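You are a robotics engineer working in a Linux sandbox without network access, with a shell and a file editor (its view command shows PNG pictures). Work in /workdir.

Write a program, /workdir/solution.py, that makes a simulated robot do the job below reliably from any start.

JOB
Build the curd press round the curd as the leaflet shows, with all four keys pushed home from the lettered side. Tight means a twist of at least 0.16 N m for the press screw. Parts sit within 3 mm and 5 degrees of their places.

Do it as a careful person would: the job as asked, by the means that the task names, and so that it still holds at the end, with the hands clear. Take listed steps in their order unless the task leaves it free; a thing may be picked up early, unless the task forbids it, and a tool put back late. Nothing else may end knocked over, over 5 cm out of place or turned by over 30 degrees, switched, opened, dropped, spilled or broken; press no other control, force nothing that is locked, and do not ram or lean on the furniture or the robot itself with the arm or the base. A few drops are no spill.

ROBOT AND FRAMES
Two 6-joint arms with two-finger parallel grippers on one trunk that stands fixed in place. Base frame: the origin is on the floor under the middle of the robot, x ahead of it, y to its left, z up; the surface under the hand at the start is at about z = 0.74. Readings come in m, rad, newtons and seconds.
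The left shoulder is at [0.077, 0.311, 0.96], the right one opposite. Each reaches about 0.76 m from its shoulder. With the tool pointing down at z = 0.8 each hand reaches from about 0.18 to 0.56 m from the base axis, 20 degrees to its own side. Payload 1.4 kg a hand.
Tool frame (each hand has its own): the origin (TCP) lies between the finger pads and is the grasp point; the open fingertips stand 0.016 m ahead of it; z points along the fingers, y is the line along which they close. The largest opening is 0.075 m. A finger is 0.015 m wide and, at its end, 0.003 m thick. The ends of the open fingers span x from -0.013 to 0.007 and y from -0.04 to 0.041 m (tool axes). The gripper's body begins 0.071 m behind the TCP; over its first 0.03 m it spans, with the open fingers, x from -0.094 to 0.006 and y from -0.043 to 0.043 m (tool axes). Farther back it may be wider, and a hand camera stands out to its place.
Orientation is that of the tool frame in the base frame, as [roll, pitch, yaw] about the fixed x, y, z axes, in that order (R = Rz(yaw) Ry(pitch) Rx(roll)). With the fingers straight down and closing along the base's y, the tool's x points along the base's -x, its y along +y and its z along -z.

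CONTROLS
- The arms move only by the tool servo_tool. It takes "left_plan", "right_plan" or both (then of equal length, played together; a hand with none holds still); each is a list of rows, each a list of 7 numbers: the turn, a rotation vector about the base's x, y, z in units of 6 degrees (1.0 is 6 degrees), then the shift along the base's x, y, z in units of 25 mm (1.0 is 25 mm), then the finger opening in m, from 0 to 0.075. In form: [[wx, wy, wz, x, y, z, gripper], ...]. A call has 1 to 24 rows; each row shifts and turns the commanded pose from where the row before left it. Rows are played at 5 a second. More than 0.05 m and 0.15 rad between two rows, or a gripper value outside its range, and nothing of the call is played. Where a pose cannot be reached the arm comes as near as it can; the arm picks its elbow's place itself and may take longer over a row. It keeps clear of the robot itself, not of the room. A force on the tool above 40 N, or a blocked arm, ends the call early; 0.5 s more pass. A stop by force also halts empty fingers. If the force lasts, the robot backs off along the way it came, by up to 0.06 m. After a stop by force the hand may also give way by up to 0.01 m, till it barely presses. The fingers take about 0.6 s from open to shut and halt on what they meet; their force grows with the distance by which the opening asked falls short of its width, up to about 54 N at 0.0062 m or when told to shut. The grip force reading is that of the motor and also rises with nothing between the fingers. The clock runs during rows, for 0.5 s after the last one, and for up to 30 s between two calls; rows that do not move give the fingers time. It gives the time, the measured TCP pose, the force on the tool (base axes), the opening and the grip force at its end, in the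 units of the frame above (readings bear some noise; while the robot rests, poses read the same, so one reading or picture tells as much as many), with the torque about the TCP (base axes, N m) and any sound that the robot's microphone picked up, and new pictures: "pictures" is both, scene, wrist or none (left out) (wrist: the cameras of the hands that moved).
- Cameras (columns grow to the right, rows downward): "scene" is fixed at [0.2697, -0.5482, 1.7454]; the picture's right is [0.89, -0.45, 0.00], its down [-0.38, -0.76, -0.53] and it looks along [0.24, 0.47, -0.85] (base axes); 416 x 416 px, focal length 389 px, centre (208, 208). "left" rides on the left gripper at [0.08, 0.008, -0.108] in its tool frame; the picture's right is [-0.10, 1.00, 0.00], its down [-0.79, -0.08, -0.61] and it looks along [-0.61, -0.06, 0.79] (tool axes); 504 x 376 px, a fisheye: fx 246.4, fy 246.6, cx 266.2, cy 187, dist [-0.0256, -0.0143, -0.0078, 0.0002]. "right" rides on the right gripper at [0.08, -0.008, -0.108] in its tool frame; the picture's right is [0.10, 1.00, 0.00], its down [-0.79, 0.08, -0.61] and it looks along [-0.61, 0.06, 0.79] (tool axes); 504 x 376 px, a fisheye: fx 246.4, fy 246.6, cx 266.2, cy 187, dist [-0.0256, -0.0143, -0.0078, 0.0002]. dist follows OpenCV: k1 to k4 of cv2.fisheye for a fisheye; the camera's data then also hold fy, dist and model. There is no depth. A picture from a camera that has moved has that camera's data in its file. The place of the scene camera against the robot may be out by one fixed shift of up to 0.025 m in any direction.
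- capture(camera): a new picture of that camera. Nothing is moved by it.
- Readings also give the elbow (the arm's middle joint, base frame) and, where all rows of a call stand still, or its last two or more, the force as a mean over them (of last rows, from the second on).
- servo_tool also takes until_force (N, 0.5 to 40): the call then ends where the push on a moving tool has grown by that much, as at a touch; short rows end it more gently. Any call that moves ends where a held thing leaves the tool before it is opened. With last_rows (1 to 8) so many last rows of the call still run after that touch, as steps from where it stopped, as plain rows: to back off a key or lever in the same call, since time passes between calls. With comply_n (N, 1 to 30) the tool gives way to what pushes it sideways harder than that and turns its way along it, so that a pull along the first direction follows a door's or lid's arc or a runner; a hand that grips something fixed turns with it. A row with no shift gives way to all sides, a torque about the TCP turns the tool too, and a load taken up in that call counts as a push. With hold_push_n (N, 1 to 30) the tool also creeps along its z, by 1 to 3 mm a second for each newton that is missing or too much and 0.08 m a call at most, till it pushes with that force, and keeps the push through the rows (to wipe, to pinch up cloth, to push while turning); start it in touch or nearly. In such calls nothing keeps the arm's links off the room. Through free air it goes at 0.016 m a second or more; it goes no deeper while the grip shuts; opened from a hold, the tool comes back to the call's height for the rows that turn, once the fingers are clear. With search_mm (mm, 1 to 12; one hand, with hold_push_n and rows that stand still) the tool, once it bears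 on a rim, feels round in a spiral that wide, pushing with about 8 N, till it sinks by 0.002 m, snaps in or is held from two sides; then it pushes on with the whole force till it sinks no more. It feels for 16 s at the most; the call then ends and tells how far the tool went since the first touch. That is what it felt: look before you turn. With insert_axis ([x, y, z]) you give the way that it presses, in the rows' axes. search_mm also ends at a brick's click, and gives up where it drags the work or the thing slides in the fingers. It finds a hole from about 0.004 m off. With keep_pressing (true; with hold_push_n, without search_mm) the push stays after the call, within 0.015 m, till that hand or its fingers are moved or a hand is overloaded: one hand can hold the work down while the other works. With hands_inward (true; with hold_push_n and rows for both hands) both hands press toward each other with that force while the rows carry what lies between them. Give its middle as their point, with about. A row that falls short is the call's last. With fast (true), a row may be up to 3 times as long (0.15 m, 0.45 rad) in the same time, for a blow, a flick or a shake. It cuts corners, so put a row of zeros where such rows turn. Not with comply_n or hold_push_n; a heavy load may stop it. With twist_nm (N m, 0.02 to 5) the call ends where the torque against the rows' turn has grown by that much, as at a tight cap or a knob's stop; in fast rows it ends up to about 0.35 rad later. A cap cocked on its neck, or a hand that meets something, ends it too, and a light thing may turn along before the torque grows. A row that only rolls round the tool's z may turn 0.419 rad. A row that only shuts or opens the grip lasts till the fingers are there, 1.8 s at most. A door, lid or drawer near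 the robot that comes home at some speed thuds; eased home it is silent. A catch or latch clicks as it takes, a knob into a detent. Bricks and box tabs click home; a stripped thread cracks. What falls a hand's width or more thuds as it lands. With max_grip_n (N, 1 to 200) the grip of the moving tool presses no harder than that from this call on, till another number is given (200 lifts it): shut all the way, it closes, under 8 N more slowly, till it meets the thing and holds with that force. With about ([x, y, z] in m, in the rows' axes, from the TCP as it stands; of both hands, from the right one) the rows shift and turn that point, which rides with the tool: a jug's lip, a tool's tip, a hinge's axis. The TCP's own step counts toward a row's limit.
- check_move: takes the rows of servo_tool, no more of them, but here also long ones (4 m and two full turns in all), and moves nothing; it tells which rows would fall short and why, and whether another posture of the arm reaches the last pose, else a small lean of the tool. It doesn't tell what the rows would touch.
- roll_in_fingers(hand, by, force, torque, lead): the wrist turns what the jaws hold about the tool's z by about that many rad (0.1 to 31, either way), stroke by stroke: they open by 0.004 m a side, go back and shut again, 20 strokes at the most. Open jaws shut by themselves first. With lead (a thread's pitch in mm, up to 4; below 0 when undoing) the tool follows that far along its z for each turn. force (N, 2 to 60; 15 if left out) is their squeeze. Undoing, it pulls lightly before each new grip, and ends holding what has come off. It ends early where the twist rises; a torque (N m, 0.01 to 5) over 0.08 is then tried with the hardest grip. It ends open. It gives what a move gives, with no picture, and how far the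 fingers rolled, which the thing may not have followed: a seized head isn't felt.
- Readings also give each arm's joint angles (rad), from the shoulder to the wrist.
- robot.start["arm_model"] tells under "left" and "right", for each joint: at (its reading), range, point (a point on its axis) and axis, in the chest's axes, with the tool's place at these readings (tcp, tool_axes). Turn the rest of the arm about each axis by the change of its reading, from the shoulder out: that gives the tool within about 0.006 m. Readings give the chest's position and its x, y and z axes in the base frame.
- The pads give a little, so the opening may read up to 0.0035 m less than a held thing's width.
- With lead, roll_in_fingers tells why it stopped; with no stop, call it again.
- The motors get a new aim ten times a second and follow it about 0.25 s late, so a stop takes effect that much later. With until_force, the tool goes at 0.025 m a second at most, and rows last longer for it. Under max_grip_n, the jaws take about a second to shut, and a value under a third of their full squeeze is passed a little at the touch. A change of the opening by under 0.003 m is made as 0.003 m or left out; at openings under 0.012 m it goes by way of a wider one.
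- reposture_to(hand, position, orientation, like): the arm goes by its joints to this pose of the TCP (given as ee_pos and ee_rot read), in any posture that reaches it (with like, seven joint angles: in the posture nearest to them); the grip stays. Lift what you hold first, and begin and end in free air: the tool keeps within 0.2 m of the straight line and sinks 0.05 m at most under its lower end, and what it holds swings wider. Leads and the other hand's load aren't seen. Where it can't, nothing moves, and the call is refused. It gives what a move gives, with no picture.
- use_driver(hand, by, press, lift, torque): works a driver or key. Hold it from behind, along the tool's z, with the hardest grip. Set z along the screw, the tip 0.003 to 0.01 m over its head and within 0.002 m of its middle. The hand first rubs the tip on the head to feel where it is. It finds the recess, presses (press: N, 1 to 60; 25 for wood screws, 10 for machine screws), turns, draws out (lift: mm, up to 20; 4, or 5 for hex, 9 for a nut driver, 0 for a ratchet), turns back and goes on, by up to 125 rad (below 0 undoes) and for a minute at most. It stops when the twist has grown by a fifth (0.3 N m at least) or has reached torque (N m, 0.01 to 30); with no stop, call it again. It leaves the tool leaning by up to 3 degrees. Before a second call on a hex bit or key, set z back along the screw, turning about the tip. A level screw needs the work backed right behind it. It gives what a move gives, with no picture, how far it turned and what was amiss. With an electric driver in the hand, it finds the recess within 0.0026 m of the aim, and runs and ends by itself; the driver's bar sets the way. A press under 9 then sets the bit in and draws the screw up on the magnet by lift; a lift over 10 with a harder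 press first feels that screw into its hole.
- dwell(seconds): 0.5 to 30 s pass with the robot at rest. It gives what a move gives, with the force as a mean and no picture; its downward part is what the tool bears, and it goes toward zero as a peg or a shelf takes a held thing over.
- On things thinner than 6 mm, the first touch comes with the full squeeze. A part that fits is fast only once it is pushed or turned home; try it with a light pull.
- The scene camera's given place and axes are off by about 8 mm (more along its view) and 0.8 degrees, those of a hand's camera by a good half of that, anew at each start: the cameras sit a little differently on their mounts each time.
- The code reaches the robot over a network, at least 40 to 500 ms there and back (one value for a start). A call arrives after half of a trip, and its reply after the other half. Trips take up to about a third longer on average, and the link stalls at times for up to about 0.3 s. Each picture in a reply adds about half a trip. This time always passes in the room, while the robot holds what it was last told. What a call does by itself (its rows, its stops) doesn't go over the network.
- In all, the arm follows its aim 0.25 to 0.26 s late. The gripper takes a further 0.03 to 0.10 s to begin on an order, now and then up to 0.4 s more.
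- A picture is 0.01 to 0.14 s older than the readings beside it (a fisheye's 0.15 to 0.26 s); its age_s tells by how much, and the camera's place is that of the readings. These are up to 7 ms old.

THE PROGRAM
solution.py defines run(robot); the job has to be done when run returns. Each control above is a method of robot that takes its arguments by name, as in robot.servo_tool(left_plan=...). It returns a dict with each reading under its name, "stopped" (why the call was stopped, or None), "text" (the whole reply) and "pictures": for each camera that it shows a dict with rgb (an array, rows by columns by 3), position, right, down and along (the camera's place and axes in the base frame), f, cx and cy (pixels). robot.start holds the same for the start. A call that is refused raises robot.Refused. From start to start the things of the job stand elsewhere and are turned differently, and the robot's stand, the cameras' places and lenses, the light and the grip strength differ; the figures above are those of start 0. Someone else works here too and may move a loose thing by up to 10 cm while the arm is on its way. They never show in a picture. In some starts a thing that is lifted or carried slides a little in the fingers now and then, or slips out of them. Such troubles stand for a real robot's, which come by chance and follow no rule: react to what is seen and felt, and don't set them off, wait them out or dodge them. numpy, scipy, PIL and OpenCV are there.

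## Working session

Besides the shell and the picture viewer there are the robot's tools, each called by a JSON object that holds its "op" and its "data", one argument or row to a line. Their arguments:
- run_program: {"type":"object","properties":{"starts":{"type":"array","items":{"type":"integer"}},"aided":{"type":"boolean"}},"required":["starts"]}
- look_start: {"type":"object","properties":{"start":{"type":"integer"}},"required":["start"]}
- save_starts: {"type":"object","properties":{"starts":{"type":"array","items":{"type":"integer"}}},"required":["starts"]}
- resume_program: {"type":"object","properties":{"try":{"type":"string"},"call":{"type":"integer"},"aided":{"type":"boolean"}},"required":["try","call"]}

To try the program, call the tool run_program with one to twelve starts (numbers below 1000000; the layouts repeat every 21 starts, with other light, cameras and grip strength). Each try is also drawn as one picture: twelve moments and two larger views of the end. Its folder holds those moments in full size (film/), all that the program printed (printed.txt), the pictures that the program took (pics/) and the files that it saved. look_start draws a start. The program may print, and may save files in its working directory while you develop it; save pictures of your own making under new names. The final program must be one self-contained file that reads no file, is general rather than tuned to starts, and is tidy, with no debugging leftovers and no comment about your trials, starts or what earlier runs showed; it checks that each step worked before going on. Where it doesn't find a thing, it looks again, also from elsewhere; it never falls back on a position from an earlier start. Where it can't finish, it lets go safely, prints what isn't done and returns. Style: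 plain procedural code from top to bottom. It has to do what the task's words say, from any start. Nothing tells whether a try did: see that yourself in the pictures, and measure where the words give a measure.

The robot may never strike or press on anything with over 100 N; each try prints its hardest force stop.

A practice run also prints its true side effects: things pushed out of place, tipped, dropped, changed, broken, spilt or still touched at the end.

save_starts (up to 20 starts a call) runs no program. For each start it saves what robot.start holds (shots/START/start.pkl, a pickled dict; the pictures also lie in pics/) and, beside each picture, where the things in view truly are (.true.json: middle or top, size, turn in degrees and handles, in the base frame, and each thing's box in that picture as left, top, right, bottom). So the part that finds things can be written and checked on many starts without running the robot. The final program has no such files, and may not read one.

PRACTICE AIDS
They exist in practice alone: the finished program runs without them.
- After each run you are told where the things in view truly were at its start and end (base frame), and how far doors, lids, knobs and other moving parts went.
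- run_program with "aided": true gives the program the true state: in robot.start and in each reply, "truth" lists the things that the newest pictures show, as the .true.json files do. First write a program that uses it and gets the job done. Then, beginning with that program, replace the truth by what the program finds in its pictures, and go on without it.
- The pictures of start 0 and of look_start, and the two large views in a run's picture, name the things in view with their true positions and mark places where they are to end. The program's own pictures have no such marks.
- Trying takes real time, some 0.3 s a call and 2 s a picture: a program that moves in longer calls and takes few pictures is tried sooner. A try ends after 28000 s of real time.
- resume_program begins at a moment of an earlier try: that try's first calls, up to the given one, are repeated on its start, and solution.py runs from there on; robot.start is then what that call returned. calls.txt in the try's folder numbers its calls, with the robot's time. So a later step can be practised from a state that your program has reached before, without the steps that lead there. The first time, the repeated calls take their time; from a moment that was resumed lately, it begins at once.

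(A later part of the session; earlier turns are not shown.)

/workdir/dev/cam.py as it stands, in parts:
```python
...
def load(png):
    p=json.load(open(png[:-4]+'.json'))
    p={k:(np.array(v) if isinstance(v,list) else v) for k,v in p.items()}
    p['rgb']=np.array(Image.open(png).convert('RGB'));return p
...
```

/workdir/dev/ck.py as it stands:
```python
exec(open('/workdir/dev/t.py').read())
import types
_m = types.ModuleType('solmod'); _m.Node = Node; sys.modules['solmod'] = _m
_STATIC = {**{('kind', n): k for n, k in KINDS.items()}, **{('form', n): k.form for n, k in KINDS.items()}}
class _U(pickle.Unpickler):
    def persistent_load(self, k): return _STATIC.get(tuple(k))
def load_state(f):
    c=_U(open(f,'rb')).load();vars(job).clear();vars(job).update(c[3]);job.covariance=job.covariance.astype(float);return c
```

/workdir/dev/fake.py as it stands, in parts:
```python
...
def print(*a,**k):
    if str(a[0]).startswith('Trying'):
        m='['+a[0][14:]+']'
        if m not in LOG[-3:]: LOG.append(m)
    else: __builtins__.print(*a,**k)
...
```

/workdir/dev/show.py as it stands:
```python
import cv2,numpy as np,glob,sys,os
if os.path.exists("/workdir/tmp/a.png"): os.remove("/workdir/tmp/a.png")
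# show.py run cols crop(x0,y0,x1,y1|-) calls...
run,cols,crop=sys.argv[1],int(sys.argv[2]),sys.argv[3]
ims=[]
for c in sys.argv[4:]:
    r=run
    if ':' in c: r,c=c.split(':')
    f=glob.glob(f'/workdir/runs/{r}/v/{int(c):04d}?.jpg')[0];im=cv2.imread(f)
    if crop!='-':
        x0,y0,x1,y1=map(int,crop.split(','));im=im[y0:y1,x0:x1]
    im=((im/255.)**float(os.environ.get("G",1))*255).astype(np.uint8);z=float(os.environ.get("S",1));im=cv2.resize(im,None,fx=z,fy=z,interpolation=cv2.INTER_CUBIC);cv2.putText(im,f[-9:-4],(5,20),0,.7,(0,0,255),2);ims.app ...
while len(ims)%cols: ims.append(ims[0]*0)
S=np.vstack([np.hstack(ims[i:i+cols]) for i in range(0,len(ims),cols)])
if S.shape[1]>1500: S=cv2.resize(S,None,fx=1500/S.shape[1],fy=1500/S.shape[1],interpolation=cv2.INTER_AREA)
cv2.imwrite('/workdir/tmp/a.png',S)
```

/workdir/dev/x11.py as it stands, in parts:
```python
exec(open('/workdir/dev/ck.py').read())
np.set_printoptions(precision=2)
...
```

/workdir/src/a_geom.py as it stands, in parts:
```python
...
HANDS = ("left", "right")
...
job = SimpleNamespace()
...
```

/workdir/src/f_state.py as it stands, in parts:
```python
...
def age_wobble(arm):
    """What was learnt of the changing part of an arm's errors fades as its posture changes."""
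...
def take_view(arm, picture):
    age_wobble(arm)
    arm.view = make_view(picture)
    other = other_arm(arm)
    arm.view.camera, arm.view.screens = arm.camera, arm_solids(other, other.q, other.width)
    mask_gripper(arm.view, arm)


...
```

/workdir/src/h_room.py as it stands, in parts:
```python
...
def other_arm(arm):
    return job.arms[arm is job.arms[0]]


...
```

```bash
cd /workdir && sed -n '/===== 17/,$p' runs/016_start6/log.txt | cut -c1-200; echo; sed -n '/===== 17/,$p' runs/016_start7/log.txt | cut -c1-200
```

```text
 143  315.1 ===== 17 screw
 143  315.1 CHECKPOINT install
 143  315.1 plan screw right -0.03 direct pt [ 0.  0. 57.] lean 18 skew 0 seat [421.  -9. 902.]
 144  323.8 move r at [ 404. -483.  858.] len 491 err [-1.9  0.6  2. ] w 21.6
 145  323.8 look r screw 0.71/336/3 d0.9,1.5 T?
 146  326.9 move r at [ 400. -490.  833.] len 31 err [0.3 0.4 2. ] w 21.6
 147  326.9 look r screw 0.71/387/2 d1.3,0.2 T?
 148  329.6 move r at [ 396. -496.  814.] len 19 err [ 0.1 -1.3  0. ] w 21.6
 149  330.8 fingers r 0.0 -> 13.4 F 57.2 moved [-0.2  0.2  0.1]
 150  332.7 move r at [ 395. -496.  838.] len 25 err [-0.5  0.1 -1.2] w 13.4
 151  332.7 look r screw 0.72/262/6 d2.6,3.4 T?
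 151  332.7    in hand [21.1 -0.7 61.4] [0.5 3.2 0.1]
 151  332.7 plan screw right -0.02 direct pt [-1.09 -0.32 55.55] lean 16 skew 0 seat [421.  -9. 902.]
 151  332.7 CHECKPOINT put
 153  344.5 move r at [413.  -9. 984.] len 510 err [-0.3 -0.4 -3.8] w 13.4
 154  347.9 move l at [409.  77. 879.] len 171 err [-0.9 -0.2 -1.9] w 75.0
 155  347.9 look r base 0.71/852/6 d0.5,0.4 | screw 0.58/270/6 d0.7,0.8 T?
 155  347.9    in hand [20.2 -1.  62. ] [0.7 2.4 0. ]
 156  347.9 look l base 0.74/1567/3 d0.7,0.2 | screw! 0.39/385/7 d0.0,0.0 T [  1.6   0.6 168.5] est [  1.8  -1.9 168.2] tilt 9 yaw -90.0
 157  352.6 move r at [413.  -9. 979.] len 9 err [-0.7  0.6  1. ] w 13.4
 158  352.6 look r base 0.71/839/1 d0.3,0.0 | screw 0.58/267/1 d0.2,0.3 T [ -4.    2.2 161.5] est [ -3.7   0.1 161.1] tilt 9 yaw -89.0
 158  352.6    in hand [19.9 -0.9 62.1] [0.6 2.1 0.1]
 159  352.6 look l base 0.74/1596/8 d0.4,0.1 | screw 0.40/388/10 d0.5,6.1 T [ -4.    2.2 161.5] est [ -3.2   0.3 161.5] tilt 9 yaw -89.0
 160  357.6   enter 1 foot [2.7 1.  6.5] rot [ 0.7 -8.2  0.1] toe [2.8 1.  5.6] F [0. 0. 0.]
 161  360.9   enter 2 foot [-2.4 -1.5  0.3] rot [-0.4 -7.1 -0. ] toe [-2.3 -1.5 -0.5] F [-1.1  0.  -1. ]
 162  364.3   enter 2 foot [ 0.2 -1.6 -3.7] rot [-0.8  0.2 -0.1]  F [-0.  -0.  -1.5]
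 163  366.6   rest_in 2 foot [ 0.2 -2.5 -5.7] rot [-0.9  0.6 -0. ]  F [-0.   0.  -1.5]
 164  366.6 look r base 0.72/1188/10 d0.7,0.3 | screw 0.48/252/13 d2.5,4.2 T?
 164  366.6    in hand [17.3  0.2 63.5] [-0.4  0.4 -0.6]
 165  366.6 look l base 0.74/1603/12 d0.7,0.0 | screw! 0.48/321/56 d0.0,0.0 T?
 165  366.6 is_in True foot [-0.9 -0.7 -6.6] rot [-3.9  0.7 -3.1]
 166  371.1 fingers r 22.0 -> 22.4 F 0.1 moved [ 0.7 -0.5  0.5]
 167  373.3 move r at [ 420.  -21. 1005.] len 45 err [ 0.6  0.2 -0.2] w 22.4
 168  373.3 look r base 0.74/1024/8 d0.9,0.1 | screw 0.67/342/17 d6.6,1.7 T?
 169  373.3 look l base 0.74/1596/12 d0.5,0.0 | screw 0.55/433/18 d1.2,1.6 T?
 169  373.3 is_in True foot [ -2.   -0.2 -13. ] rot [-1.6  1.  -4. ]
 169  373.3 ===== 18 tighten
 169  373.3 CHECKPOINT tighten
 170  378.4 move r at [420.  -9. 992.] len 18 err [ 0.3 -0.   0.5] w 40.3
 171  381.0 move l at [352. 173. 941.] len 130 err [-0.1 -0.8  0.9] w 75.0
 172  381.0 look r base! 0.69/1020/55 d0.0,0.0 | screw 0.68/307/10 d0.8,0.3 | screw 0.68/307/3 d0.3,0.2 T [ -0.1   0.3 135.5] est [ -0.2  -0.3 135.2] tilt 0 yaw -94.0
 173  381.0 look l base 0.75/1113/7 d1.4,0.4 | screw! 0.45/234/11 d0.0,0.0 | screw! 0.45/234/11 d0.0,0.0 T [ -0.1   0.3 135.5] est [ -0.2  -0.4 135.2] tilt 0 yaw -94.0
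 174  386.2 move r at [420. -10. 955.] len 36 err [ 0.4 -0.  -0.7] w 40.3
 175  390.8 roll 78 195 w 16.2 twist 0.028 ft [0.09, -0.04, 0.15] lag [ -8.  -1.  -2.   1. -16.   6.]
 176  393.2 STOPPED stopped in row 4 (right hand): the held thing left the tool; the commanded pose is now the measured one
 176  393.2 PRINT The press is not finished: the right arm was stopped: stopped in row 4 (right hand): the held thing left the tool; the commanded pose is now the measured one
 177  396.3 move l at [288. 449. 998.] len 290 err [-1.9 -0.8 -1.8] w 75.0
 178  400.4 move r at [ 289. -450. 1000.] len 461 err [-0.9  0.3  0.2] w 75.0

 125  251.4 ===== 17 screw
 125  251.4 CHECKPOINT install
 125  251.4 plan screw right -0.65 direct pt [ 0.  0. 55.] lean 19 skew 0 seat [424.  -2. 901.]
 126  257.7 move r at [ 416. -406.  811.] len 436 err [ 2.2 -0.4  2.5] w 64.7
 127  257.7 look r screw 0.65/422/21 d2.0,4.1 T?
 128  260.2 move r at [ 406. -402.  784.] len 29 err [-0.5  0.8  1.6] w 64.7
 129  260.2 look r screw 0.59/505/6 d0.6,0.9 T?
 130  262.5 move r at [ 401. -401.  767.] len 20 err [ 0.2 -0.3  2.2] w 64.7
 131  263.9 move r at [ 400. -400.  765.] len 2 err [-0.9  0.4 -0.2] w 64.7
 132  265.5 fingers r 0.0 -> 55.4 F 57.9 moved [-0.2  0.3 -0.3]
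 133  267.1 move r at [ 399. -399.  786.] len 25 err [-0.5  0.6 -3.3] w 55.4
 134  267.1 look r screw 0.68/475/14 d0.6,6.7 T?
 134  267.1    in hand [52.3  0.3 24.5] [-0.3 -6.7  0.4]
 134  267.1 plan screw right -0.2 direct pt [ 0.12 -3.09 54.22] lean 20 skew 0 seat [424.  -2. 901.]
 134  267.1 CHECKPOINT put
 135  274.0 move r at [416.  -7. 982.] len 439 err [-0.3 -1.3  1.9] w 55.4
 136  277.0 move l at [415.  92. 915.] len 136 err [0.4 0.6 0.1] w 74.9
 137  277.0 look r base! 0.78/18/0 d0.0,0.0 | screw 0.51/477/9 d0.4,1.1 T?
 137  277.0    in hand [52.8  0.2 24.1] [ 0.4 -5.9  0.6]
 138  277.0 look l base 0.81/670/5 d1.8,0.4 | screw! 0.54/249/48 d0.0,0.0 T?
 139  280.5 move r at [416.  -6. 970.] len 10 err [-0.8  0.4  0.3] w 55.4
 140  280.5 look r base! 0.96/22/2 d0.0,0.0 | screw 0.56/477/4 d0.2,0.6 T?
 140  280.5    in hand [53.   0.1 23.8] [ 0.8 -5.5  0.8]
 141  280.5 look l base 0.78/705/4 d0.4,0.1 | screw 0.52/260/17 d1.8,0.5 T?
 142  284.6   enter 1 foot [-1.4  0.5  3.6] rot [-0.1  7.9  0.1] toe [-1.4  0.5  2.6] F [0. 0. 0.]
 143  287.6   enter 2 foot [ 2.   1.9 -2.3] rot [0.6 7.3 0. ] toe [ 2.   1.9 -3.1] F [ 1.1 -0.  -1. ]
 144  290.9   enter 2 foot [  2.5   3.6 -10.6] rot [ 1.5 -0.9 -0.4]  F [ 0.  -0.  -1.5]
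 145  292.9   rest_in 2 foot [  2.4   3.9 -11. ] rot [ 1.4 -0.9 -0.4]  F [ 0.  -0.  -1.5]
 146  292.9 look r base! 0.94/22/6 d0.0,0.0 | uprigh! 0.73/425/75 d0.0,0.0 | screw 0.56/383/4 d0.8,1.1 T?
 146  292.9    in hand [53.2 -0.3 23.8] [ 1.  -6.   0.4]
 147  292.9 look l base 0.76/721/6 d0.4,0.0 | uprigh! 0.42/158/8 d0.0,0.0 | beam! 0.82/651/70 d0.0,0.0 | screw 0.64/168/12 d1.0,1.0 T?
 147  292.9 is_in True foot [  2.8   1.9 -12.6] rot [-1.  -0.4 -0.1]
 148  296.2 fingers r 64.5 -> 64.4 F 0.2 moved [-0.1 -0.1  0.7]
 149  298.3 move r at [410. -49. 964.] len 45 err [1.7 0.9 2.2] w 64.4
 150  298.3 look r base! 0.00/0/0 d0.0,0.0 | screw 0.72/407/19 d3.7,1.4 T?
 151  298.3 look l base 0.74/725/5 d0.3,0.0 | screw 0.54/359/4 d1.0,0.6 T?
 151  298.3 is_in True foot [  0.1  -1.1 -13.7] rot [-1.9 -0.  -1.4]
 151  298.3 ===== 18 tighten
 151  298.3 CHECKPOINT tighten
 152  304.6 move r at [ 289. -450.  999.] len 420 err [-0.5  0.2 -1.1] w 64.4
 153  307.6 move l at [423.  -0. 989.] len 118 err [-0.5 -0.3 -0.9] w 39.9
 154  310.7 move r at [ 467. -180.  999.] len 326 err [-2.4 -1.9  0.1] w 74.9
 155  310.7 look l base 0.76/599/4 d1.7,0.2 | screw 0.48/336/10 d0.9,0.6 | screw 0.50/335/6 d0.5,0.4 T?
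 156  310.7 look r base 0.78/865/1 d1.1,0.2 | screw 0.60/252/5 d0.6,0.2 | screw 0.61/252/4 d0.4,0.1 T?
 157  314.6 move l at [423.  -0. 954.] len 35 err [-0.5 -0.3 -0.3] w 39.9
 158  319.0 STOPPED stopped in row 17 (left hand): the held thing left the tool; the commanded pose is now the measured one
 158  319.0 PRINT The press is not finished: the left arm was stopped: stopped in row 17 (left hand): the held thing left the tool; the commanded pose is now the measured one
 159  323.8 move l at [292. 449. 999.] len 466 err [ 2.4 -1.1 -1.5] w 74.9
 160  326.9 move r at [ 290. -453. 1002.] len 324 err [-0.3 -2.6  2.2] w 74.9
```

```bash
cd /workdir && G=.7 python3 dev/show.py 016_start6 2 200,100,900,620 169 173 016_start7:151 016_start7:156; sed -n '/===== 14/,/===== 17/p' runs/016_start7/log.txt | cut -c1-200 | tail -22; tail -12 runs/016_start7/calls.txt | cut -c1-250
```

```text
 109  230.4    in hand [ 5.2  0.  24.4] [-0.1 -0.6  0.2]
 110  230.4 look l base 0.70/737/3 d0.4,0.2 | uprigh 0.57/318/26 d2.4,1.0 | beam 0.74/592/28 d3.3,0.5 T [  1.   -1.8 176.5] est [  0.3  -1.9 177. ] tilt 1 yaw 0.0
 111  233.9 move r at [419.  -1. 960.] len 15 err [ 0.1 -1.4 -0.8] w 39.6
 112  233.9 look r base 0.96/134/1 d0.7,0.1 | beam 0.81/933/1 d0.2,0.1 T [  0.7  -0.8 161.5] est [  0.3  -0.8 161.8] tilt 1 yaw 0.0
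 112  233.9    in hand [ 5.3 -0.1 24.4] [-0.  -0.5  0.1]
 113  233.9 look l base 0.70/746/5 d0.4,0.1 | beam 0.71/620/13 d1.1,0.1 T [  0.7  -0.9 161.5] est [  0.6  -1.4 162.1] tilt 1 yaw 0.0
 114  237.4   enter 1 foot [ 0.5 -0.4 43. ] rot [ 0.   0.1 -0. ] toe [ 0.5 -0.4 43. ] F [0. 0. 0.]
 115  239.1   push 1 foot [-0.2 -0.4 37.6] rot [-0.3  0.2  0. ]  F [0. 0. 0.]
 116  240.7   push 1 foot [-0.6 -0.8 24.5] rot [-0.4  0.3  0.1]  F [0. 0. 0.]
 117  242.4   push 1 foot [-0.8 -0.7 12.3] rot [-0.3  0.2  0. ]  F [0. 0. 0.]
 118  244.0   push 1 foot [-0.3  0.2  1. ] rot [0.  0.  0.1]  F [0. 0. 0.]
 119  246.2   rest_in 2 foot [0.  0.4 0.6] rot [-0.2 -0.3 -0.1]  F [ 0.   0.  -2.1]
 120  246.2 look r base 0.97/280/1 d0.2,0.1 | beam 0.85/629/1 d0.4,0.2 T [  0.8  -0.1 111.5] est [  1.1  -0.4 111.4] tilt 0 yaw 0.0
 120  246.2    in hand [ 4.9 -0.1 24.7] [-0.1 -0.4  0.1]
 121  246.2 look l base 0.71/748/4 d0.9,0.1 | beam 0.68/453/7 d0.5,0.5 T [  0.8  -0.1 111.5] est [  0.8  -0.6 111.4] tilt 0 yaw 0.0
 121  246.2 is_in True foot [ 0.9 -0.7 -0.1] rot [-0.6 -0.3 -0.2]
 122  249.3 fingers r 49.0 -> 49.8 F 0.0 moved [-0.3  0.2  0.1]
 123  251.4 move r at [403.   5. 951.] len 45 err [ 1.7 -0.  -0.1] w 49.8
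 124  251.4 look r base 0.86/442/3 d1.0,0.2 | uprigh! 0.45/147/12 d0.0,0.0 | beam 0.79/625/9 d2.1,0.3 T [ -0.1  -0.3 111.5] est [  1.3  -0.9 111. ] tilt 0 yaw 0.0
 125  251.4 look l base 0.71/748/4 d0.3,0.0 | beam 0.70/583/8 d0.5,0.5 T [ -0.1  -0.3 111.5] est [  1.   -1.  110.9] tilt 0 yaw 0.0
 125  251.4 fits True foot [ 1.  -1.1 -0.6] rot [-0.7 -0.2 -0. ]
 125  251.4 ===== 17 screw
149 298.3 s servo_tool
150 298.4 s capture
151 299.4 s capture
152 304.6 s servo_tool
153 307.6 s servo_tool
154 310.7 s servo_tool
155 310.8 s capture
156 311.9 s capture
157 314.6 s servo_tool
158 319.0 s servo_tool
159 323.8 s servo_tool
160 326.9 s servo_tool
```

View /workdir/tmp/a.png

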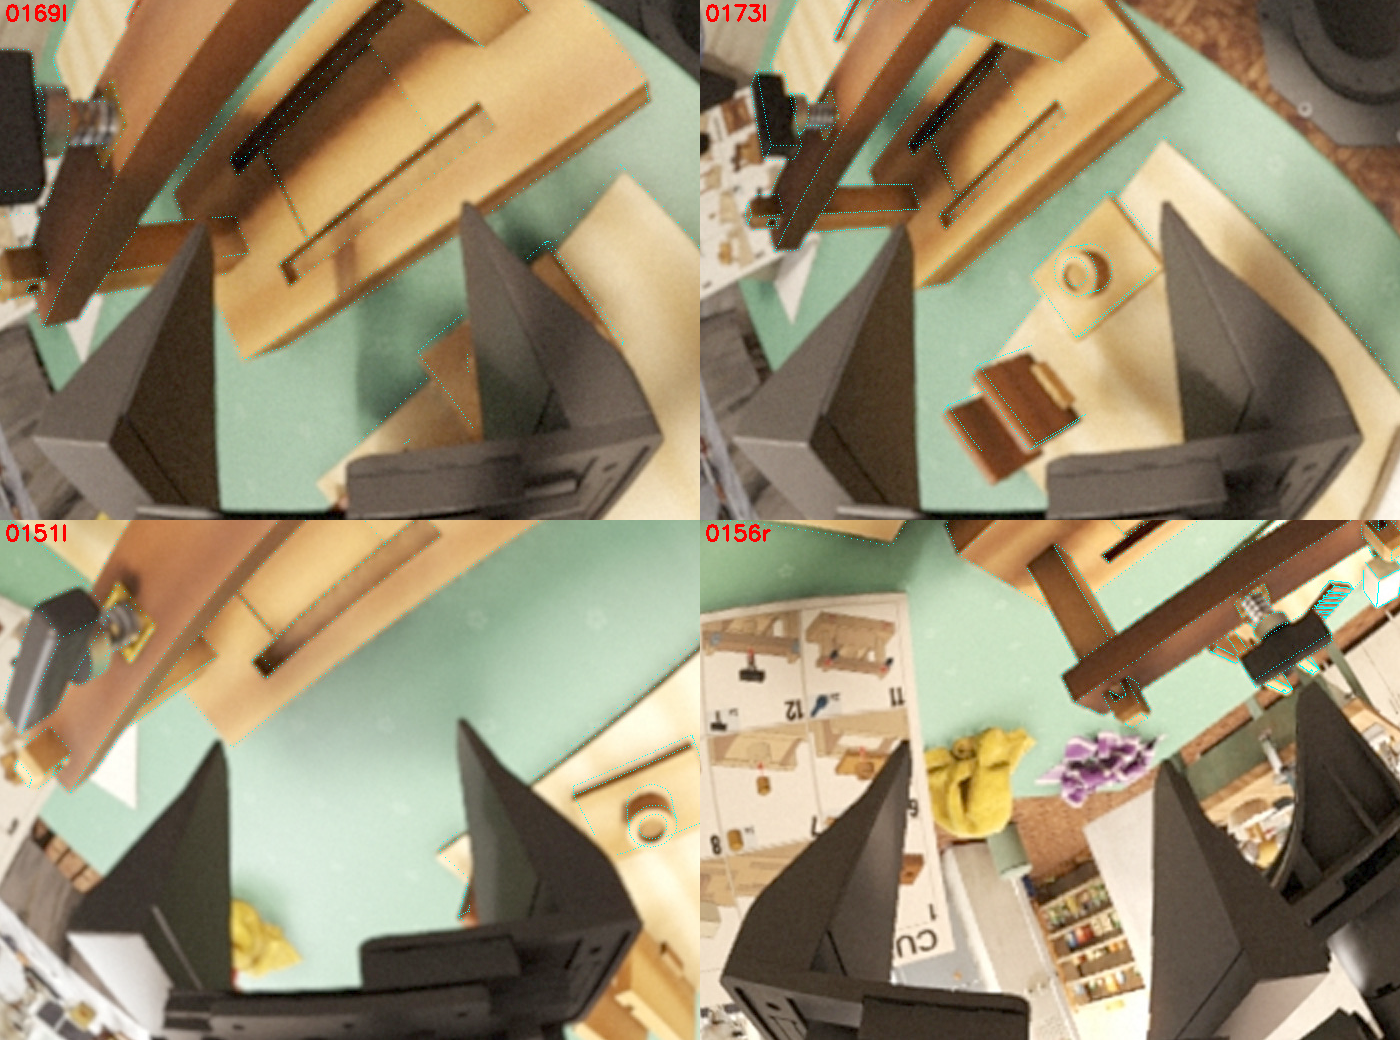

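```bash
cd /workdir && ls runs/016_start7/film runs/016_start7 | head -50; python3 - <<'E'
from PIL import Image
for s in (7,):
    im=Image.open(f'/workdir/runs/016_start{s}/film.png');print(im.size)
E
```

```text
runs/016_start7:
calls.txt
ck_0014.pkl
ck_0024.pkl
ck_0034.pkl
ck_0042.pkl
ck_0063.pkl
ck_0072.pkl
ck_0094.pkl
ck_0105.pkl
ck_0125.pkl
ck_0134.pkl
ck_0151.pkl
film
film.png
log.txt
pics
printed.txt
solution.py
v

runs/016_start7/film:
00_0s.png
01_16s.png
02_53s.png
03_70s.png
04_88s.png
05_111s.png
06_142s.png
07_171s.png
08_203s.png
09_239s.png
10_282s.png
11_327s.png
(1280, 1000)
```

View /workdir/runs/016_start7/film.png

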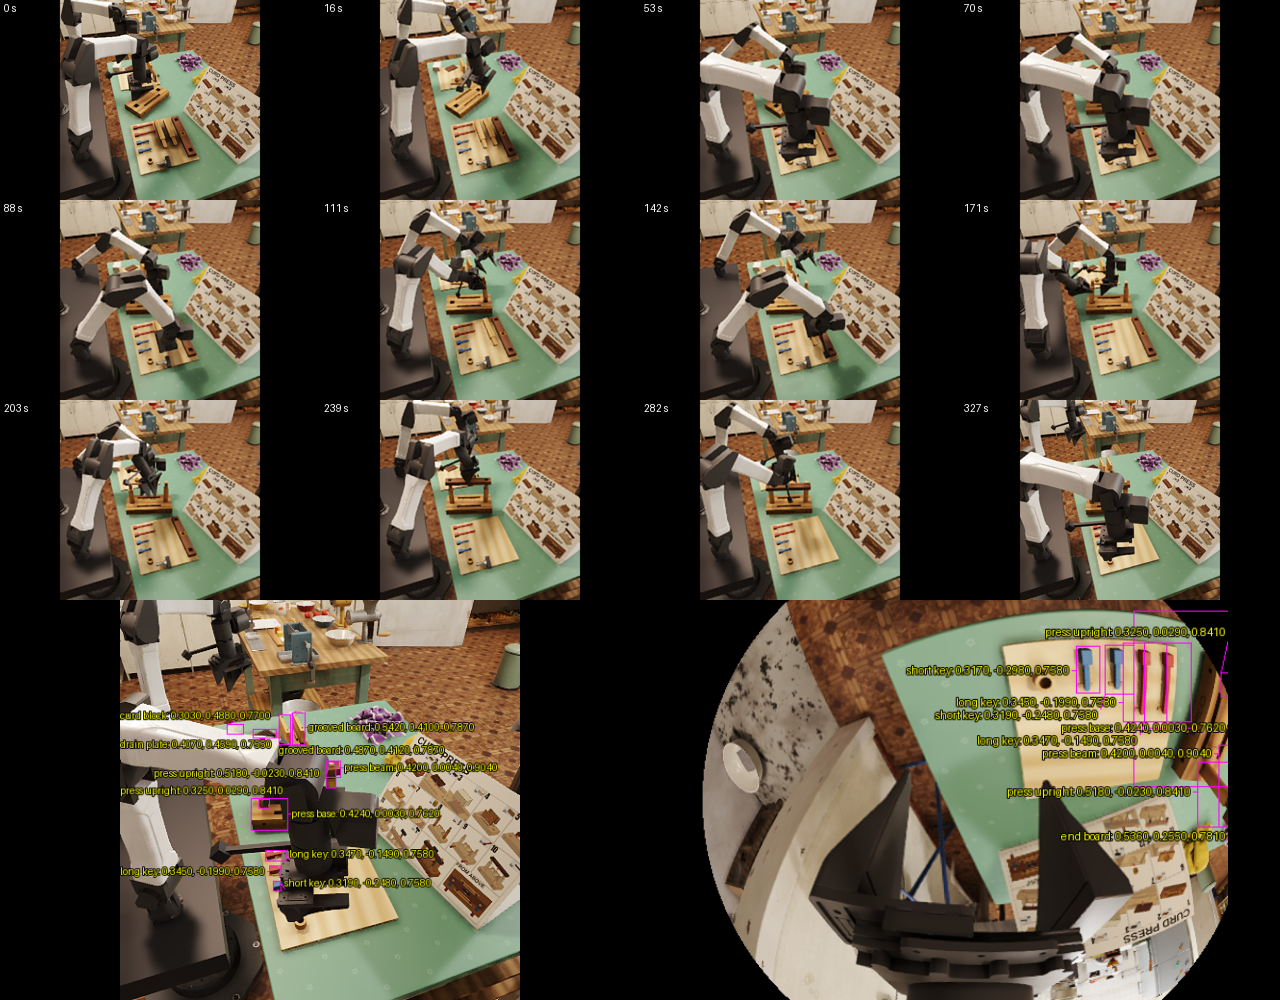

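```bash
cd /workdir && sed -n '/===== 6/,$p' runs/016_start1/log.txt | grep -v "in hand" | cut -c1-190 | head -90
```

```text
  85  176.4 ===== 6 end board
  85  176.4 CHECKPOINT install
  85  176.4 plan end board left -0.16 direct pt [ 0.  0. 56.] lean 12 skew 0 seat [472. -15. 785.]
  86  183.8 move l at [536. 307. 860.] len 299 err [-0.2 -0.3  0.7] w 19.4
  87  183.8 look l end bo 0.66/193/9 d3.4,0.7 T d[-2. -2.  1.] tilt 0 yaw -91.0
  88  186.1 move l at [535. 301. 835.] len 27 err [ 0.3 -0.4  2.5] w 19.4
  89  186.1 look l end bo 0.72/289/7 d1.4,1.1 T d[-3. -2.  1.] tilt 0 yaw -91.0
  90  188.5 move l at [535. 298. 815.] len 22 err [0.6 0.6 1.1] w 19.4
  91  189.6 fingers l 0.0 -> 9.0 F 59.4 moved [ 0.  -0.1 -1.8]
  92  191.3 move l at [535. 297. 836.] len 25 err [ 0.4 -0.1 -2.8] w 9.0
  93  191.3 look l end bo 0.73/203/1 d0.9,0.5 T d[-1. -3.  3.] tilt 0 yaw -91.0
  93  191.3 plan end board left -0.12 direct pt [ 0.14  0.31 56.01] lean 11 skew 0 seat [471. -15. 785.]
  93  191.3 CHECKPOINT put
  94  195.7 move r at [ 291. -449. 1001.] len 376 err [1.  0.5 0.9] w 75.0
  95  199.6 move l at [462.  -8. 929.] len 327 err [-1.9 -0.6 -1.1] w 9.0
  96  203.3 move r at [ 513. -143.  871.] len 399 err [0.4 1.2 0. ] w 75.0
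  97  203.3 look l base 0.81/929/5 d0.8,0.4 | end bo 0.60/202/3 d0.4,0.4 T [ 41.3  -0.3 113.5] est [ 42.3  -0.3 110.1] tilt 11 yaw -91.0
  98  203.3 look r base 0.83/575/2 d0.6,0.1 | end bo 0.66/262/18 d9.4,1.8 T [ 41.3  -0.3 113.6] est [ 40.8   8.4 112.7] tilt 11 yaw -91.0
  99  207.1 move l at [463. -15. 918.] len 14 err [-0.3  0.2  0.6] w 9.0
 100  207.1 look l base 0.84/850/3 d1.0,0.2 | end bo 0.42/171/10 d8.7,2.9 T [ 46.5  -8.3 102.6] est [49.3 -7.1 98.2] tilt 13 yaw -91.0
 101  207.1 look r base 0.77/664/3 d0.4,0.0 | end bo 0.52/279/26 d6.9,3.9 T [ 46.5  -8.3 102.6] est [ 46.4  -3.1 103. ] tilt 13 yaw -91.0
 102  211.0 move l at [464. -13. 916.] len 3 err [-0.1  0.4 -0. ] w 9.0
 103  211.0 look l base 0.78/970/2 d0.5,0.1 | end bo 0.57/202/13 d4.5,0.5 T [ 47.7  -4.9 100.6] est [ 47.2  -3.6 102.2] tilt 11 yaw -90.0
 104  211.0 look r base 0.77/665/4 d0.3,0.0 | end bo 0.67/265/6 d0.7,0.2 T [ 47.7  -4.9 100.6] est [ 47.2  -3.2 102.6] tilt 11 yaw -90.0
 105  214.8 move l at [465.  -9. 915.] len 3 err [-0.3  0.4 -0.3] w 9.0
 106  214.8 look l base 0.83/892/6 d0.8,0.1 | end bo 0.56/203/1 d0.3,0.0 T [46.7 -1.  99.6] est [ 46.   -0.3 101. ] tilt 10 yaw -90.0
 107  214.8 look r base 0.76/665/4 d0.2,0.0 | end bo 0.65/260/3 d0.3,0.2 T [46.7 -1.  99.6] est [ 46.1  -0.1 101. ] tilt 10 yaw -90.0
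 108  218.9   enter 1 foot [ 2.3 -2.5 62.8] rot [-5.  -9.8  0.2] toe [ 2.5 -2.7 58.9] F [0. 0. 0.]
 109  221.9   enter 2 foot [ 0.  -3.2 62.7] rot [ -5.5 -10.    0.1] toe [ 0.3 -3.4 58.4] F [-1.3  0.  -1. ]
 110  225.0   enter 2 foot [-0.7  6.9 52.9] rot [-3.7  0.5  0.3] toe [-0.9  6.8 50.6] F [-0.   1.1 -1. ]
 111  228.3   enter 2 foot [-0.9  4.3 40.2] rot [1.1 0.6 0.3]  F [ 0.  -0.  -1.5]
 112  229.9   push 1 foot [-1.   0.2 29.5] rot [-0.1  0.1  0.2]  F [0. 0. 0.]
 113  231.6   push 1 foot [-0.3 -1.2 20.1] rot [-0.1  0.   0.1]  F [0. 0. 0.]
 114  233.3   push 1 foot [-0.8 -1.2  9.5] rot [-0.1  0.   0.1]  F [0. 0. 0.]
 115  235.0   push 1 foot [-0.9 -1.5  3.4] rot [-0.1  0.2  0.1]  F [0. 0. 0.]
 116  236.7   push 1 foot [-0.8 -1.4  3.4] rot [-0.1  0.2  0.1]  F [0. 0. 0.]
 117  241.9   push 7 foot [-0.4 -0.4  3.6] rot [-0.4 -0.2 -0. ]  F [ 0.  -0.  -1.5]
 118  247.2   push 7 foot [-0.1 -0.3  3.8] rot [-0.4 -0.2  0.1]  F [ 0. -0. -3.]
 119  249.3   rest_in 2 foot [-1.2 -0.2  2.4] rot [-0.4  0.3  0. ]  F [ 0. -0. -1.]
 120  249.3 look l base 0.86/997/6 d1.0,0.2 | end bo 0.74/135/18 d1.4,2.7 T [49.6 -0.3 31.6] est [49.8  1.8 33.3] tilt 1 yaw -90.0
 121  249.3 look r base 0.77/667/2 d0.4,0.0 | end bo! 0.86/28/10 d0.0,0.0 T [49.6 -0.2 31.6] est [49.8  1.8 33.3] tilt 1 yaw -90.0
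 121  249.3 is_in True foot [0.3 2.9 2.3] rot [ 1.9 -0.9 -0.7]
 122  252.4 fingers l 19.0 -> 19.0 F 0.1 moved [ 0.1  0.6 -0.3]
 123  254.5 move l at [474.  -5. 888.] len 45 err [-0.5 -0.1 -3.6] w 19.0
 124  254.5 look l base 0.85/892/2 d0.9,0.1 | end bo 0.55/236/1 d1.9,0.4 T [49.6 -0.2 31.6] est [49.6  2.2 35.1] tilt 0 yaw -90.0
 125  254.5 look r base 0.77/668/2 d0.2,0.0 | end bo 0.65/72/11 d3.4,0.4 T [49.6 -0.2 31.6] est [50.1  2.3 31.7] tilt 0 yaw -90.0
 125  254.5 fits False foot [0.6 3.3 0.8] rot [ 1.8 -0.7 -1.1]
 125  254.5 PRINT Trying again: the end board has not stayed in its place
 125  254.5 plan end board right -0.03 direct pt [ 0.  0. 56.] lean 20 skew 0 seat [471. -15. 785.]
 126  262.7 move l at [ 292.  451. 1003.] len 504 err [2.5 1.3 2.6] w 19.0
 127  266.0 move r at [464. -32. 892.] len 122 err [-2.2 -0.  -1.6] w 19.4
 128  266.0 look r end bo 0.87/97/2 d1.0,0.4 T [49.6 -0.3 31.6] est [50.1  2.5 31.2] tilt 0 yaw -90.0
 129  268.4 move r at [470. -24. 867.] len 27 err [ 0.8 -1.6 -0.2] w 19.4
 130  268.4 look r end bo 0.67/170/20 d3.2,0.2 T [49.6 -0.3 31.6] est [50.2  2.3 32. ] tilt 0 yaw -90.0
 131  270.6 move r at [470. -18. 853.] len 16 err [-0.9 -0.7  0.9] w 19.4
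 132  271.7 fingers r 0.0 -> 9.0 F 59.4 moved [-1.4  0.1  0.1]
 133  274.0 move r at [469. -17. 924.] len 71 err [0.3 0.2 0.1] w 9.0
 134  274.0 look r end bo 0.72/295/8 d3.3,2.6 T [ 50.5  -0.1 102.6] est [ 49.4   3.9 100.5] tilt 0 yaw -90.0
 134  274.0 plan end board right -0.02 direct pt [-0.01 -3.25 59.62] lean 20 skew 0 seat [471. -15. 785.]
 134  274.0 CHECKPOINT put
 135  276.5 move r at [462. -15. 933.] len 14 err [ 0.7  1.  -1. ] w 9.0
 136  281.5 move l at [474. 121. 958.] len 379 err [-1.5 -0.3  0.4] w 75.0
 137  281.5 look r base 0.74/1248/3 d1.0,0.2 | end bo 0.71/292/4 d0.9,0.5 T [ 46.9  -2.  112.6] est [ 46.3   2.7 109.3] tilt 11 yaw -89.0
 138  281.5 look l base 0.89/701/6 d1.4,0.2 | end bo 0.60/155/4 d7.8,1.7 T [ 47.   -2.1 112.5] est [ 46.2  -4.6 111.7] tilt 11 yaw -89.0
 139  285.3 move r at [462.  -8. 923.] len 12 err [-1.  -0.3  0.5] w 9.0
 140  285.3 look r base 0.74/1352/3 d0.5,0.0 | end bo 0.69/299/23 d5.7,0.9 T [ 46.7   3.  102.5] est [ 46.7   5.3 101.1] tilt 12 yaw -90.0
 141  285.3 look l base 0.89/699/2 d0.1,0.1 | end bo 0.72/153/5 d1.1,0.0 T [ 46.7   3.  102.5] est [ 46.6   4.6 102.1] tilt 12 yaw -90.0
 142  289.0 move r at [463. -12. 923.] len 4 err [ 0.4 -0.   0.5] w 9.0
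 143  289.0 look r base 0.74/1400/6 d0.8,0.1 | end bo 0.65/296/14 d1.4,0.3 T [ 46.7  -1.1 102.5] est [ 46.8   1.5 100.6] tilt 12 yaw -90.0
 144  289.0 look l base 0.88/702/3 d0.4,0.1 | end bo 0.68/153/7 d1.2,0.1 T [ 46.7  -1.1 102.5] est [ 46.8   0.9 101.5] tilt 12 yaw -90.0
 145  292.9   enter 1 foot [ 2.5 -2.7 63.6] rot [ -5.1 -10.1   0. ] toe [ 2.9 -2.9 59.6] F [0. 0. 0.]
 146  296.0   enter 2 foot [-17.   -4.8  58.8] rot [-5.6 -7.5  1.1] toe [-17.3  -5.1  54.6] F [-1.3 -0.  -1. ]
 147  299.1   enter 2 foot [-7.3  3.8 57.5] rot [-4.3  0.8  0.3] toe [-7.5  3.7 55. ] F [ 0.   1.1 -1. ]
 148  302.4   enter 2 foot [-5.9  4.9 61.2] rot [1.1 0.3 0.3]  F [ 0.  -0.  -1.5]
 149  304.1   push 1 foot [-2.2  3.4 57.6] rot [0.7 0.2 0.1]  F [0. 0. 0.]
 150  305.8   push 1 foot [-1.9  3.1 53.7] rot [0.7 0.2 0. ]  F [0. 0. 0.]
 151  307.4   push 1 foot [-2.4  2.2 44.5] rot [ 0.5  0.3 -0. ]  F [0. 0. 0.]
 152  309.1   push 1 foot [-1.6  2.9 35.5] rot [ 0.6  0.2 -0. ]  F [0. 0. 0.]
 153  310.8   push 1 foot [-1.8  2.2 25.7] rot [ 0.5  0.3 -0.1]  F [0. 0. 0.]
 154  312.4   push 1 foot [-1.8  0.6 16.4] rot [ 0.3  0.3 -0.2]  F [0. 0. 0.]
 155  314.1   push 1 foot [-1.7  0.8 13.6] rot [ 0.6  0.  -0.2]  F [0. 0. 0.]
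 156  319.4   push 7 foot [-0.5  1.5 11.5] rot [ 0.7 -0.5 -0.2]  F [ 0.  -0.  -1.5]
 157  324.7   push 7 foot [-0.7  3.9 10.7] rot [ 0.9 -0.2 -0.1]  F [ 0. -0. -3.]
 158  326.8   rest_in 2 foot [-1.4  3.2  9.1] rot [ 0.4  0.3 -0.1]  F [ 0. -0. -1.]
 159  326.8 look r base 0.79/1253/8 d1.3,0.2 | side b! 0.25/646/28 d0.0,0.0 | side b! 0.68/466/119 d0.0,0.0 | end bo 0.54/105/7 d1.2,3.5 T [49.9 -1.3 41.5] est [49.6  1.8 38.4] tilt 5 yaw -8
 160  326.8 look l base 0.84/696/1 d0.2,0.0 | side b! 0.67/369/104 d0.0,0.0 | end bo 0.62/40/3 d0.9,0.1 T [49.9 -1.3 41.5] est [49.3  2.3 37.8] tilt 5 yaw -89.0
 160  326.8 is_in True foot [-0.8  0.7  6.9] rot [-2.9  0.2 -0.3]
 161  329.7 fingers r 19.0 -> 18.9 F 0.0 moved [-0.1 -0.4 -0.6]
 162  331.8 move r at [467. -27. 900.] len 45 err [-0.2  2.  -2.8] w 18.9
 163  331.8 look r base 0.79/1096/1 d0.4,0.1 | side b! 0.17/526/27 d0.0,0.0 | side b! 0.78/465/99 d0.0,0.0 | end bo 0.71/187/8 d4.7,1.1 T [49.9 -1.3 41.5] est [50.2  1.7 42. ] tilt 5 yaw -89
```

```bash
cd /workdir && G=.7 python3 dev/show.py 016_start1 3 250,50,800,480 97 98 106 107 137 138 144 124 130; python3 - <<'E'
import json,glob
for t in json.load(open('/workdir/shots/0/pics/000_scene.true.json')) if 1 else []:
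    print(t)
E
```

```text
time_s
things
```

View /workdir/tmp/a.png

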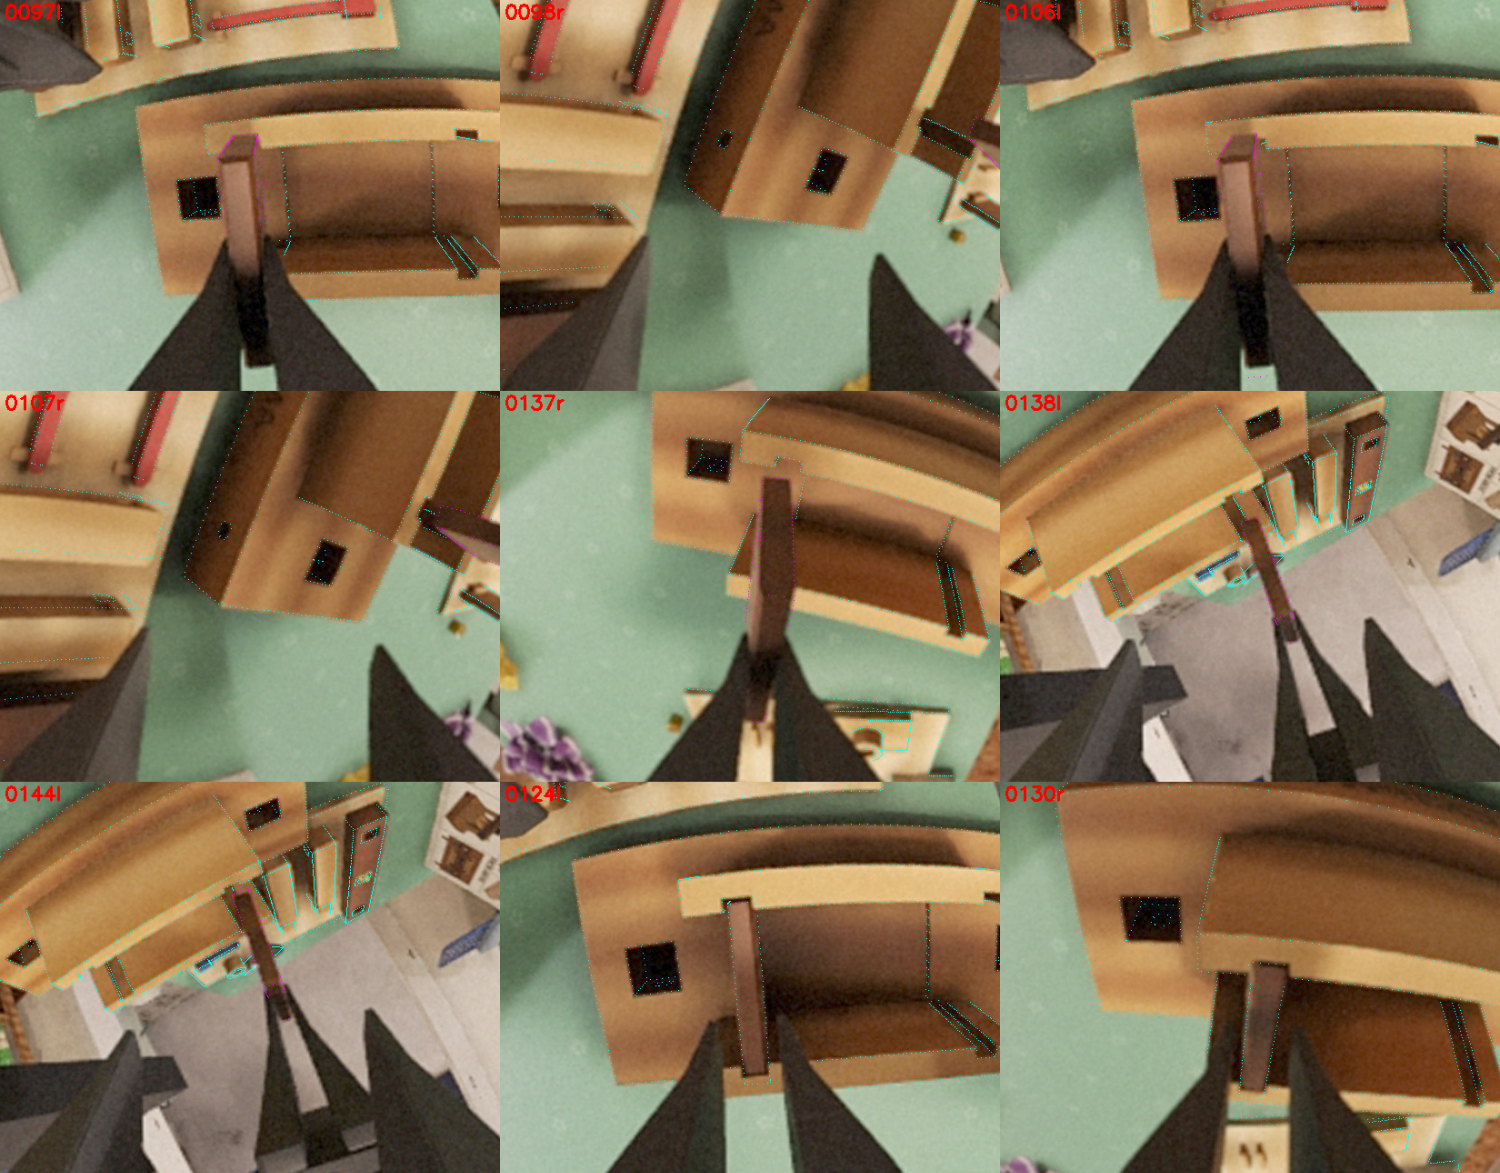

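```bash
cd /workdir && python3 - <<'E'
import json,glob,collections
S=collections.defaultdict(set)
for f in glob.glob('/workdir/shots/*/pics/*.true.json'):
    for t in json.load(open(f))['things']:
        S[t['name']].add(tuple(t.get('size',())))
for k,v in S.items(): print(k,sorted(v)[:4],len(v))
print(json.load(open('/workdir/shots/0/pics/000_scene.true.json'))['things'][0])
E
cat dev/m_parts.py | head -60; ls runs/016_start1/pics | head
```

```text
press base [(0.27, 0.13, 0.045)] 1
drain plate [(0.088, 0.057, 0.011)] 1
curd block [(0.084, 0.054, 0.04)] 1
grooved board [(0.14, 0.014, 0.074)] 1
end board [(0.07, 0.01, 0.062)] 1
press upright [(0.026, 0.026, 0.178)] 1
long key [(0.016, 0.016, 0.11)] 1
short key [(0.016, 0.016, 0.064)] 1
press follower [(0.088, 0.059, 0.031)] 1
thrust pad [(0.018, 0.018, 0.019)] 1
press beam [(0.25, 0.04, 0.022)] 1
press screw [(0.056, 0.024, 0.064)] 1
{'name': 'press base', 'centre': [0.459, -0.004, 0.762], 'size': [0.27, 0.13, 0.045], 'yaw': -20.0, 'tilt': 0, 'foot_top_z': [0.74, 0.785], 'box': [159, 191, 232, 241]}
__name__='x';exec(open('/workdir/dev/close0.py').read())
V=load004()
def plate(L=88,W=57,H=11,p=12,gw=3,gd=3): return shape([block(L,W,0,H)],[block(gw,70,H-gd,20,x=p*(i-2.5)) for i in range(6)])
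def curd(L=84,W=54,H=40): return shape([block(L,W,0,H)])
def gb(L=140,W=14,H=74,gx=50,gw=11,gd=5): return shape([block(L,W,0,H)],[block(gw,10,-1,90,x=gx*s,y=W/2+5-gd) for s in BOTH])
def eb(L=70,W=10,H=62): return shape([block(L,W,0,H)])
def fol(L=88,W=59,h=10,H=31,r=14,ri=9.5): return shape([block(L,W,0,h)],rounds=[(0,0,r,h,H),(0,0,ri,H,H)])
def pad(r=9,H=19): return shape([],rounds=[(0,0,r,0,H)])
def upr(W=26,H=178,sh=128,tw=20,tw2=20,k1=14,k2=155,kw=9,kh=9): return shape([block(W,W,0,sh),block(tw,tw2,sh,H)],[block(kw,40,k-kh/2,k+kh/2) for k in(k1,k2)])
def key(L=110,hw=16,hl=20,w=8,h=8): return shape([block(hl,hw,-hw/2,hw/2,x=-hl/2),block(L-hl,w,-h/2,h/2,x=(L-hl)/2)])
def skey(L=64,**k): return key(L=L,**k)
def beam(L=250,W=40,H=22,hx=100,hw=21,hw2=21,n=20,r=8): return shape([block(L,W,0,H)],[block(hw,hw2,-1,30,x=hx*s) for s in BOTH],rounds=[(0,0,r,H,H)],lines=[((a*n/2,b*n/2,H),(-b*n/2,a*n/2,H)) for a in BOTH for b in BOTH])
def lying(c,yaw,half): 
    R=rz(yaw*DEG)@rx(np.pi/2);return frame(np.array(c)-R[:,2]*half,R)
def up(c,yaw):
    R=rz(yaw*DEG)@rx(np.pi/2)@rz(np.pi/2);return frame(np.array(c)-R[:,2]*.089,R)
def ky(c,L): return frame(np.array(c)-rz(-7*DEG)[:,0]*(L/2-.02),rz(-7*DEG))
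things={'plate':(plate,[frame([.423,.424,.75],rz(-87*DEG))],[15,16,18,19,20]),
'curd':(curd,[frame([.325,.465,.75],rz(42*DEG))],[14,18,20]),
'gb':(gb,[frame([.491,.408,.75],rz(-87*DEG)),frame([.546,.411,.75],rz(-87*DEG))],[16,17,19,20]),
'eb':(eb,[frame([.5,.253,.75],rz(-87*DEG)),frame([.554,.256,.75],rz(-87*DEG))],[16,17,19,21]),
'fol':(fol,[frame([.406,.301,.75],rz(-87*DEG))],[14,15,16,18,20,21]),
'pad':(pad,[frame([.352,.25,.75])],[14,15,18,21]),
'upr':(upr,[up([.433,-.254,.763],-7),up([.484,-.261,.763],-7)],[3,4,5,6,7,9]),
'key':(key,[ky([.368,-.167,.758],.11),ky([.362,-.217,.758],.11)],[0,1,8,9]),
'skey':(skey,[ky([.333,-.263,.758],.064),ky([.327,-.313,.758],.064)],[0,1,2,8]),
'beam':(beam,[frame([.552,-.352,.75],rz(68*DEG))],[3,4,5,6,7])}
import inspect
ims=[];OBS={}
for n in sys.argv[1:]:
    make,Ts,idx=things[n];F=make();obs=[]
    for i in idx:
        v=V[i];T0=Ts[0]
        corr=nudged(v.pose,np.zeros(6))
        best=None
        for st in slides(v,F,T0,30,count=8):
            f=fit(v,F,st,firmness(3,12),blurs=(4,3,2,1.5,1,.7,.7),prior=T0)
            sc=f.score-.004*f.strain;ps=[f.pose]
            if len(Ts)>1:
                oth=[(F,f.pose)]
                f2=fit(v,F,f.pose@inv(Ts[0])@Ts[1],firmness(2,3),oth);sc+=f2.score;ps.append(f2.pose)
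            if best is None or sc>best[0]: best=(sc,ps)
        ps=best[1]
        for j,p in enumerate(ps): obs.append([v,p,[(F,q) for k,q in enumerate(ps) if k!=j]])
    par={k:p.default for k,p in inspect.signature(key if n=='skey' else make).parameters.items()}
    if n=='skey':par['L']=64
    fixed={'plate':'L','curd':'L','gb':'L','eb':'L','fol':'L','pad':'r','upr':'H','key':'L','skey':'L','beam':'L'}[n]
    print(n,end=' ');par=measure(make,par,{k:3 for k in par if k!=fixed},obs,blurs=(3,2.5,2,1.5,1,1,.7,.7));F=make(**par);OBS[n]=[(V.index(o[0]) if False else [k for k,u in enumerate(V) if u is o[0]][0],o[1]) for o in obs]
    for k in range(0,len(obs),len(Ts))[:4]:
        o=obs[k:k+len(Ts)];b=np.array([around(o[0][0],F,x[1],6) for x in o])
        ims.append(overlay(o[0][0],[(F,x[1]) for x in o],4,[*b[:,:2].min(0),*b[:,2:].max(0)]))
    while len(ims)%4: ims.append(np.zeros((50,50,3),np.uint8))
    pickle.dump(OBS[n],open(f'tmp/obs_{n}.pkl','wb'))
grid(ims,4,cell=(500,380))
000_left.json
000_left.png
000_right.json
000_right.png
000_scene.json
000_scene.png
002_left.json
002_left.png
004_right.json
004_right.png
```

```bash
cd /workdir && cat > dev/zoom.py <<'E'
# zoom.py run name cols calls... : crops round a thing with the overlay after the look (state saved before next look is not needed)
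exec(open('/workdir/dev/ck.py').read())
def picture(run,call):
    for h in HANDS:
        f=f'/workdir/runs/{run}/pics/{call:03d}_{h}'
        if os.path.exists(f+'.png'):
            d=json.load(open(f+'.json'));return h,d,np.array(Image.open(f+'.png').convert('RGB'))
def replay(run,call):
    "state before the look, with the view taken"
    c=load_state(f'/workdir/runs/{run}/v/{call:04d}.pkl');h,d,rgb=picture(run,call)
    arm=job.arms[HANDS.index(h)];age_wobble(other_arm(arm));take_view(arm,pic_of(d,rgb));return arm
E
cat runs/016_start1/pics/002_left.json; ls runs/016_start1/pics | tail -5; ls runs/016_start1/v | tail -4
```

```text
{"position": [0.2721, 0.3406, 1.0863], "right": [0.0968, 0.9953, 0.0006], "down": [0.741, -0.0725, 0.6676], "along": [0.6644, -0.0642, -0.7446], "f": 246.4, "cx": 266.2, "cy": 187.0, "fy": 246.6, "dist": [-0.0256, -0.0143, -0.0078, 0.0002], "model": "fisheye", "age_s": 0.22}207_left.png
212_right.json
212_right.png
220_right.json
220_right.png
0179.pkl
0179r.jpg
0186.pkl
0186r.jpg
```

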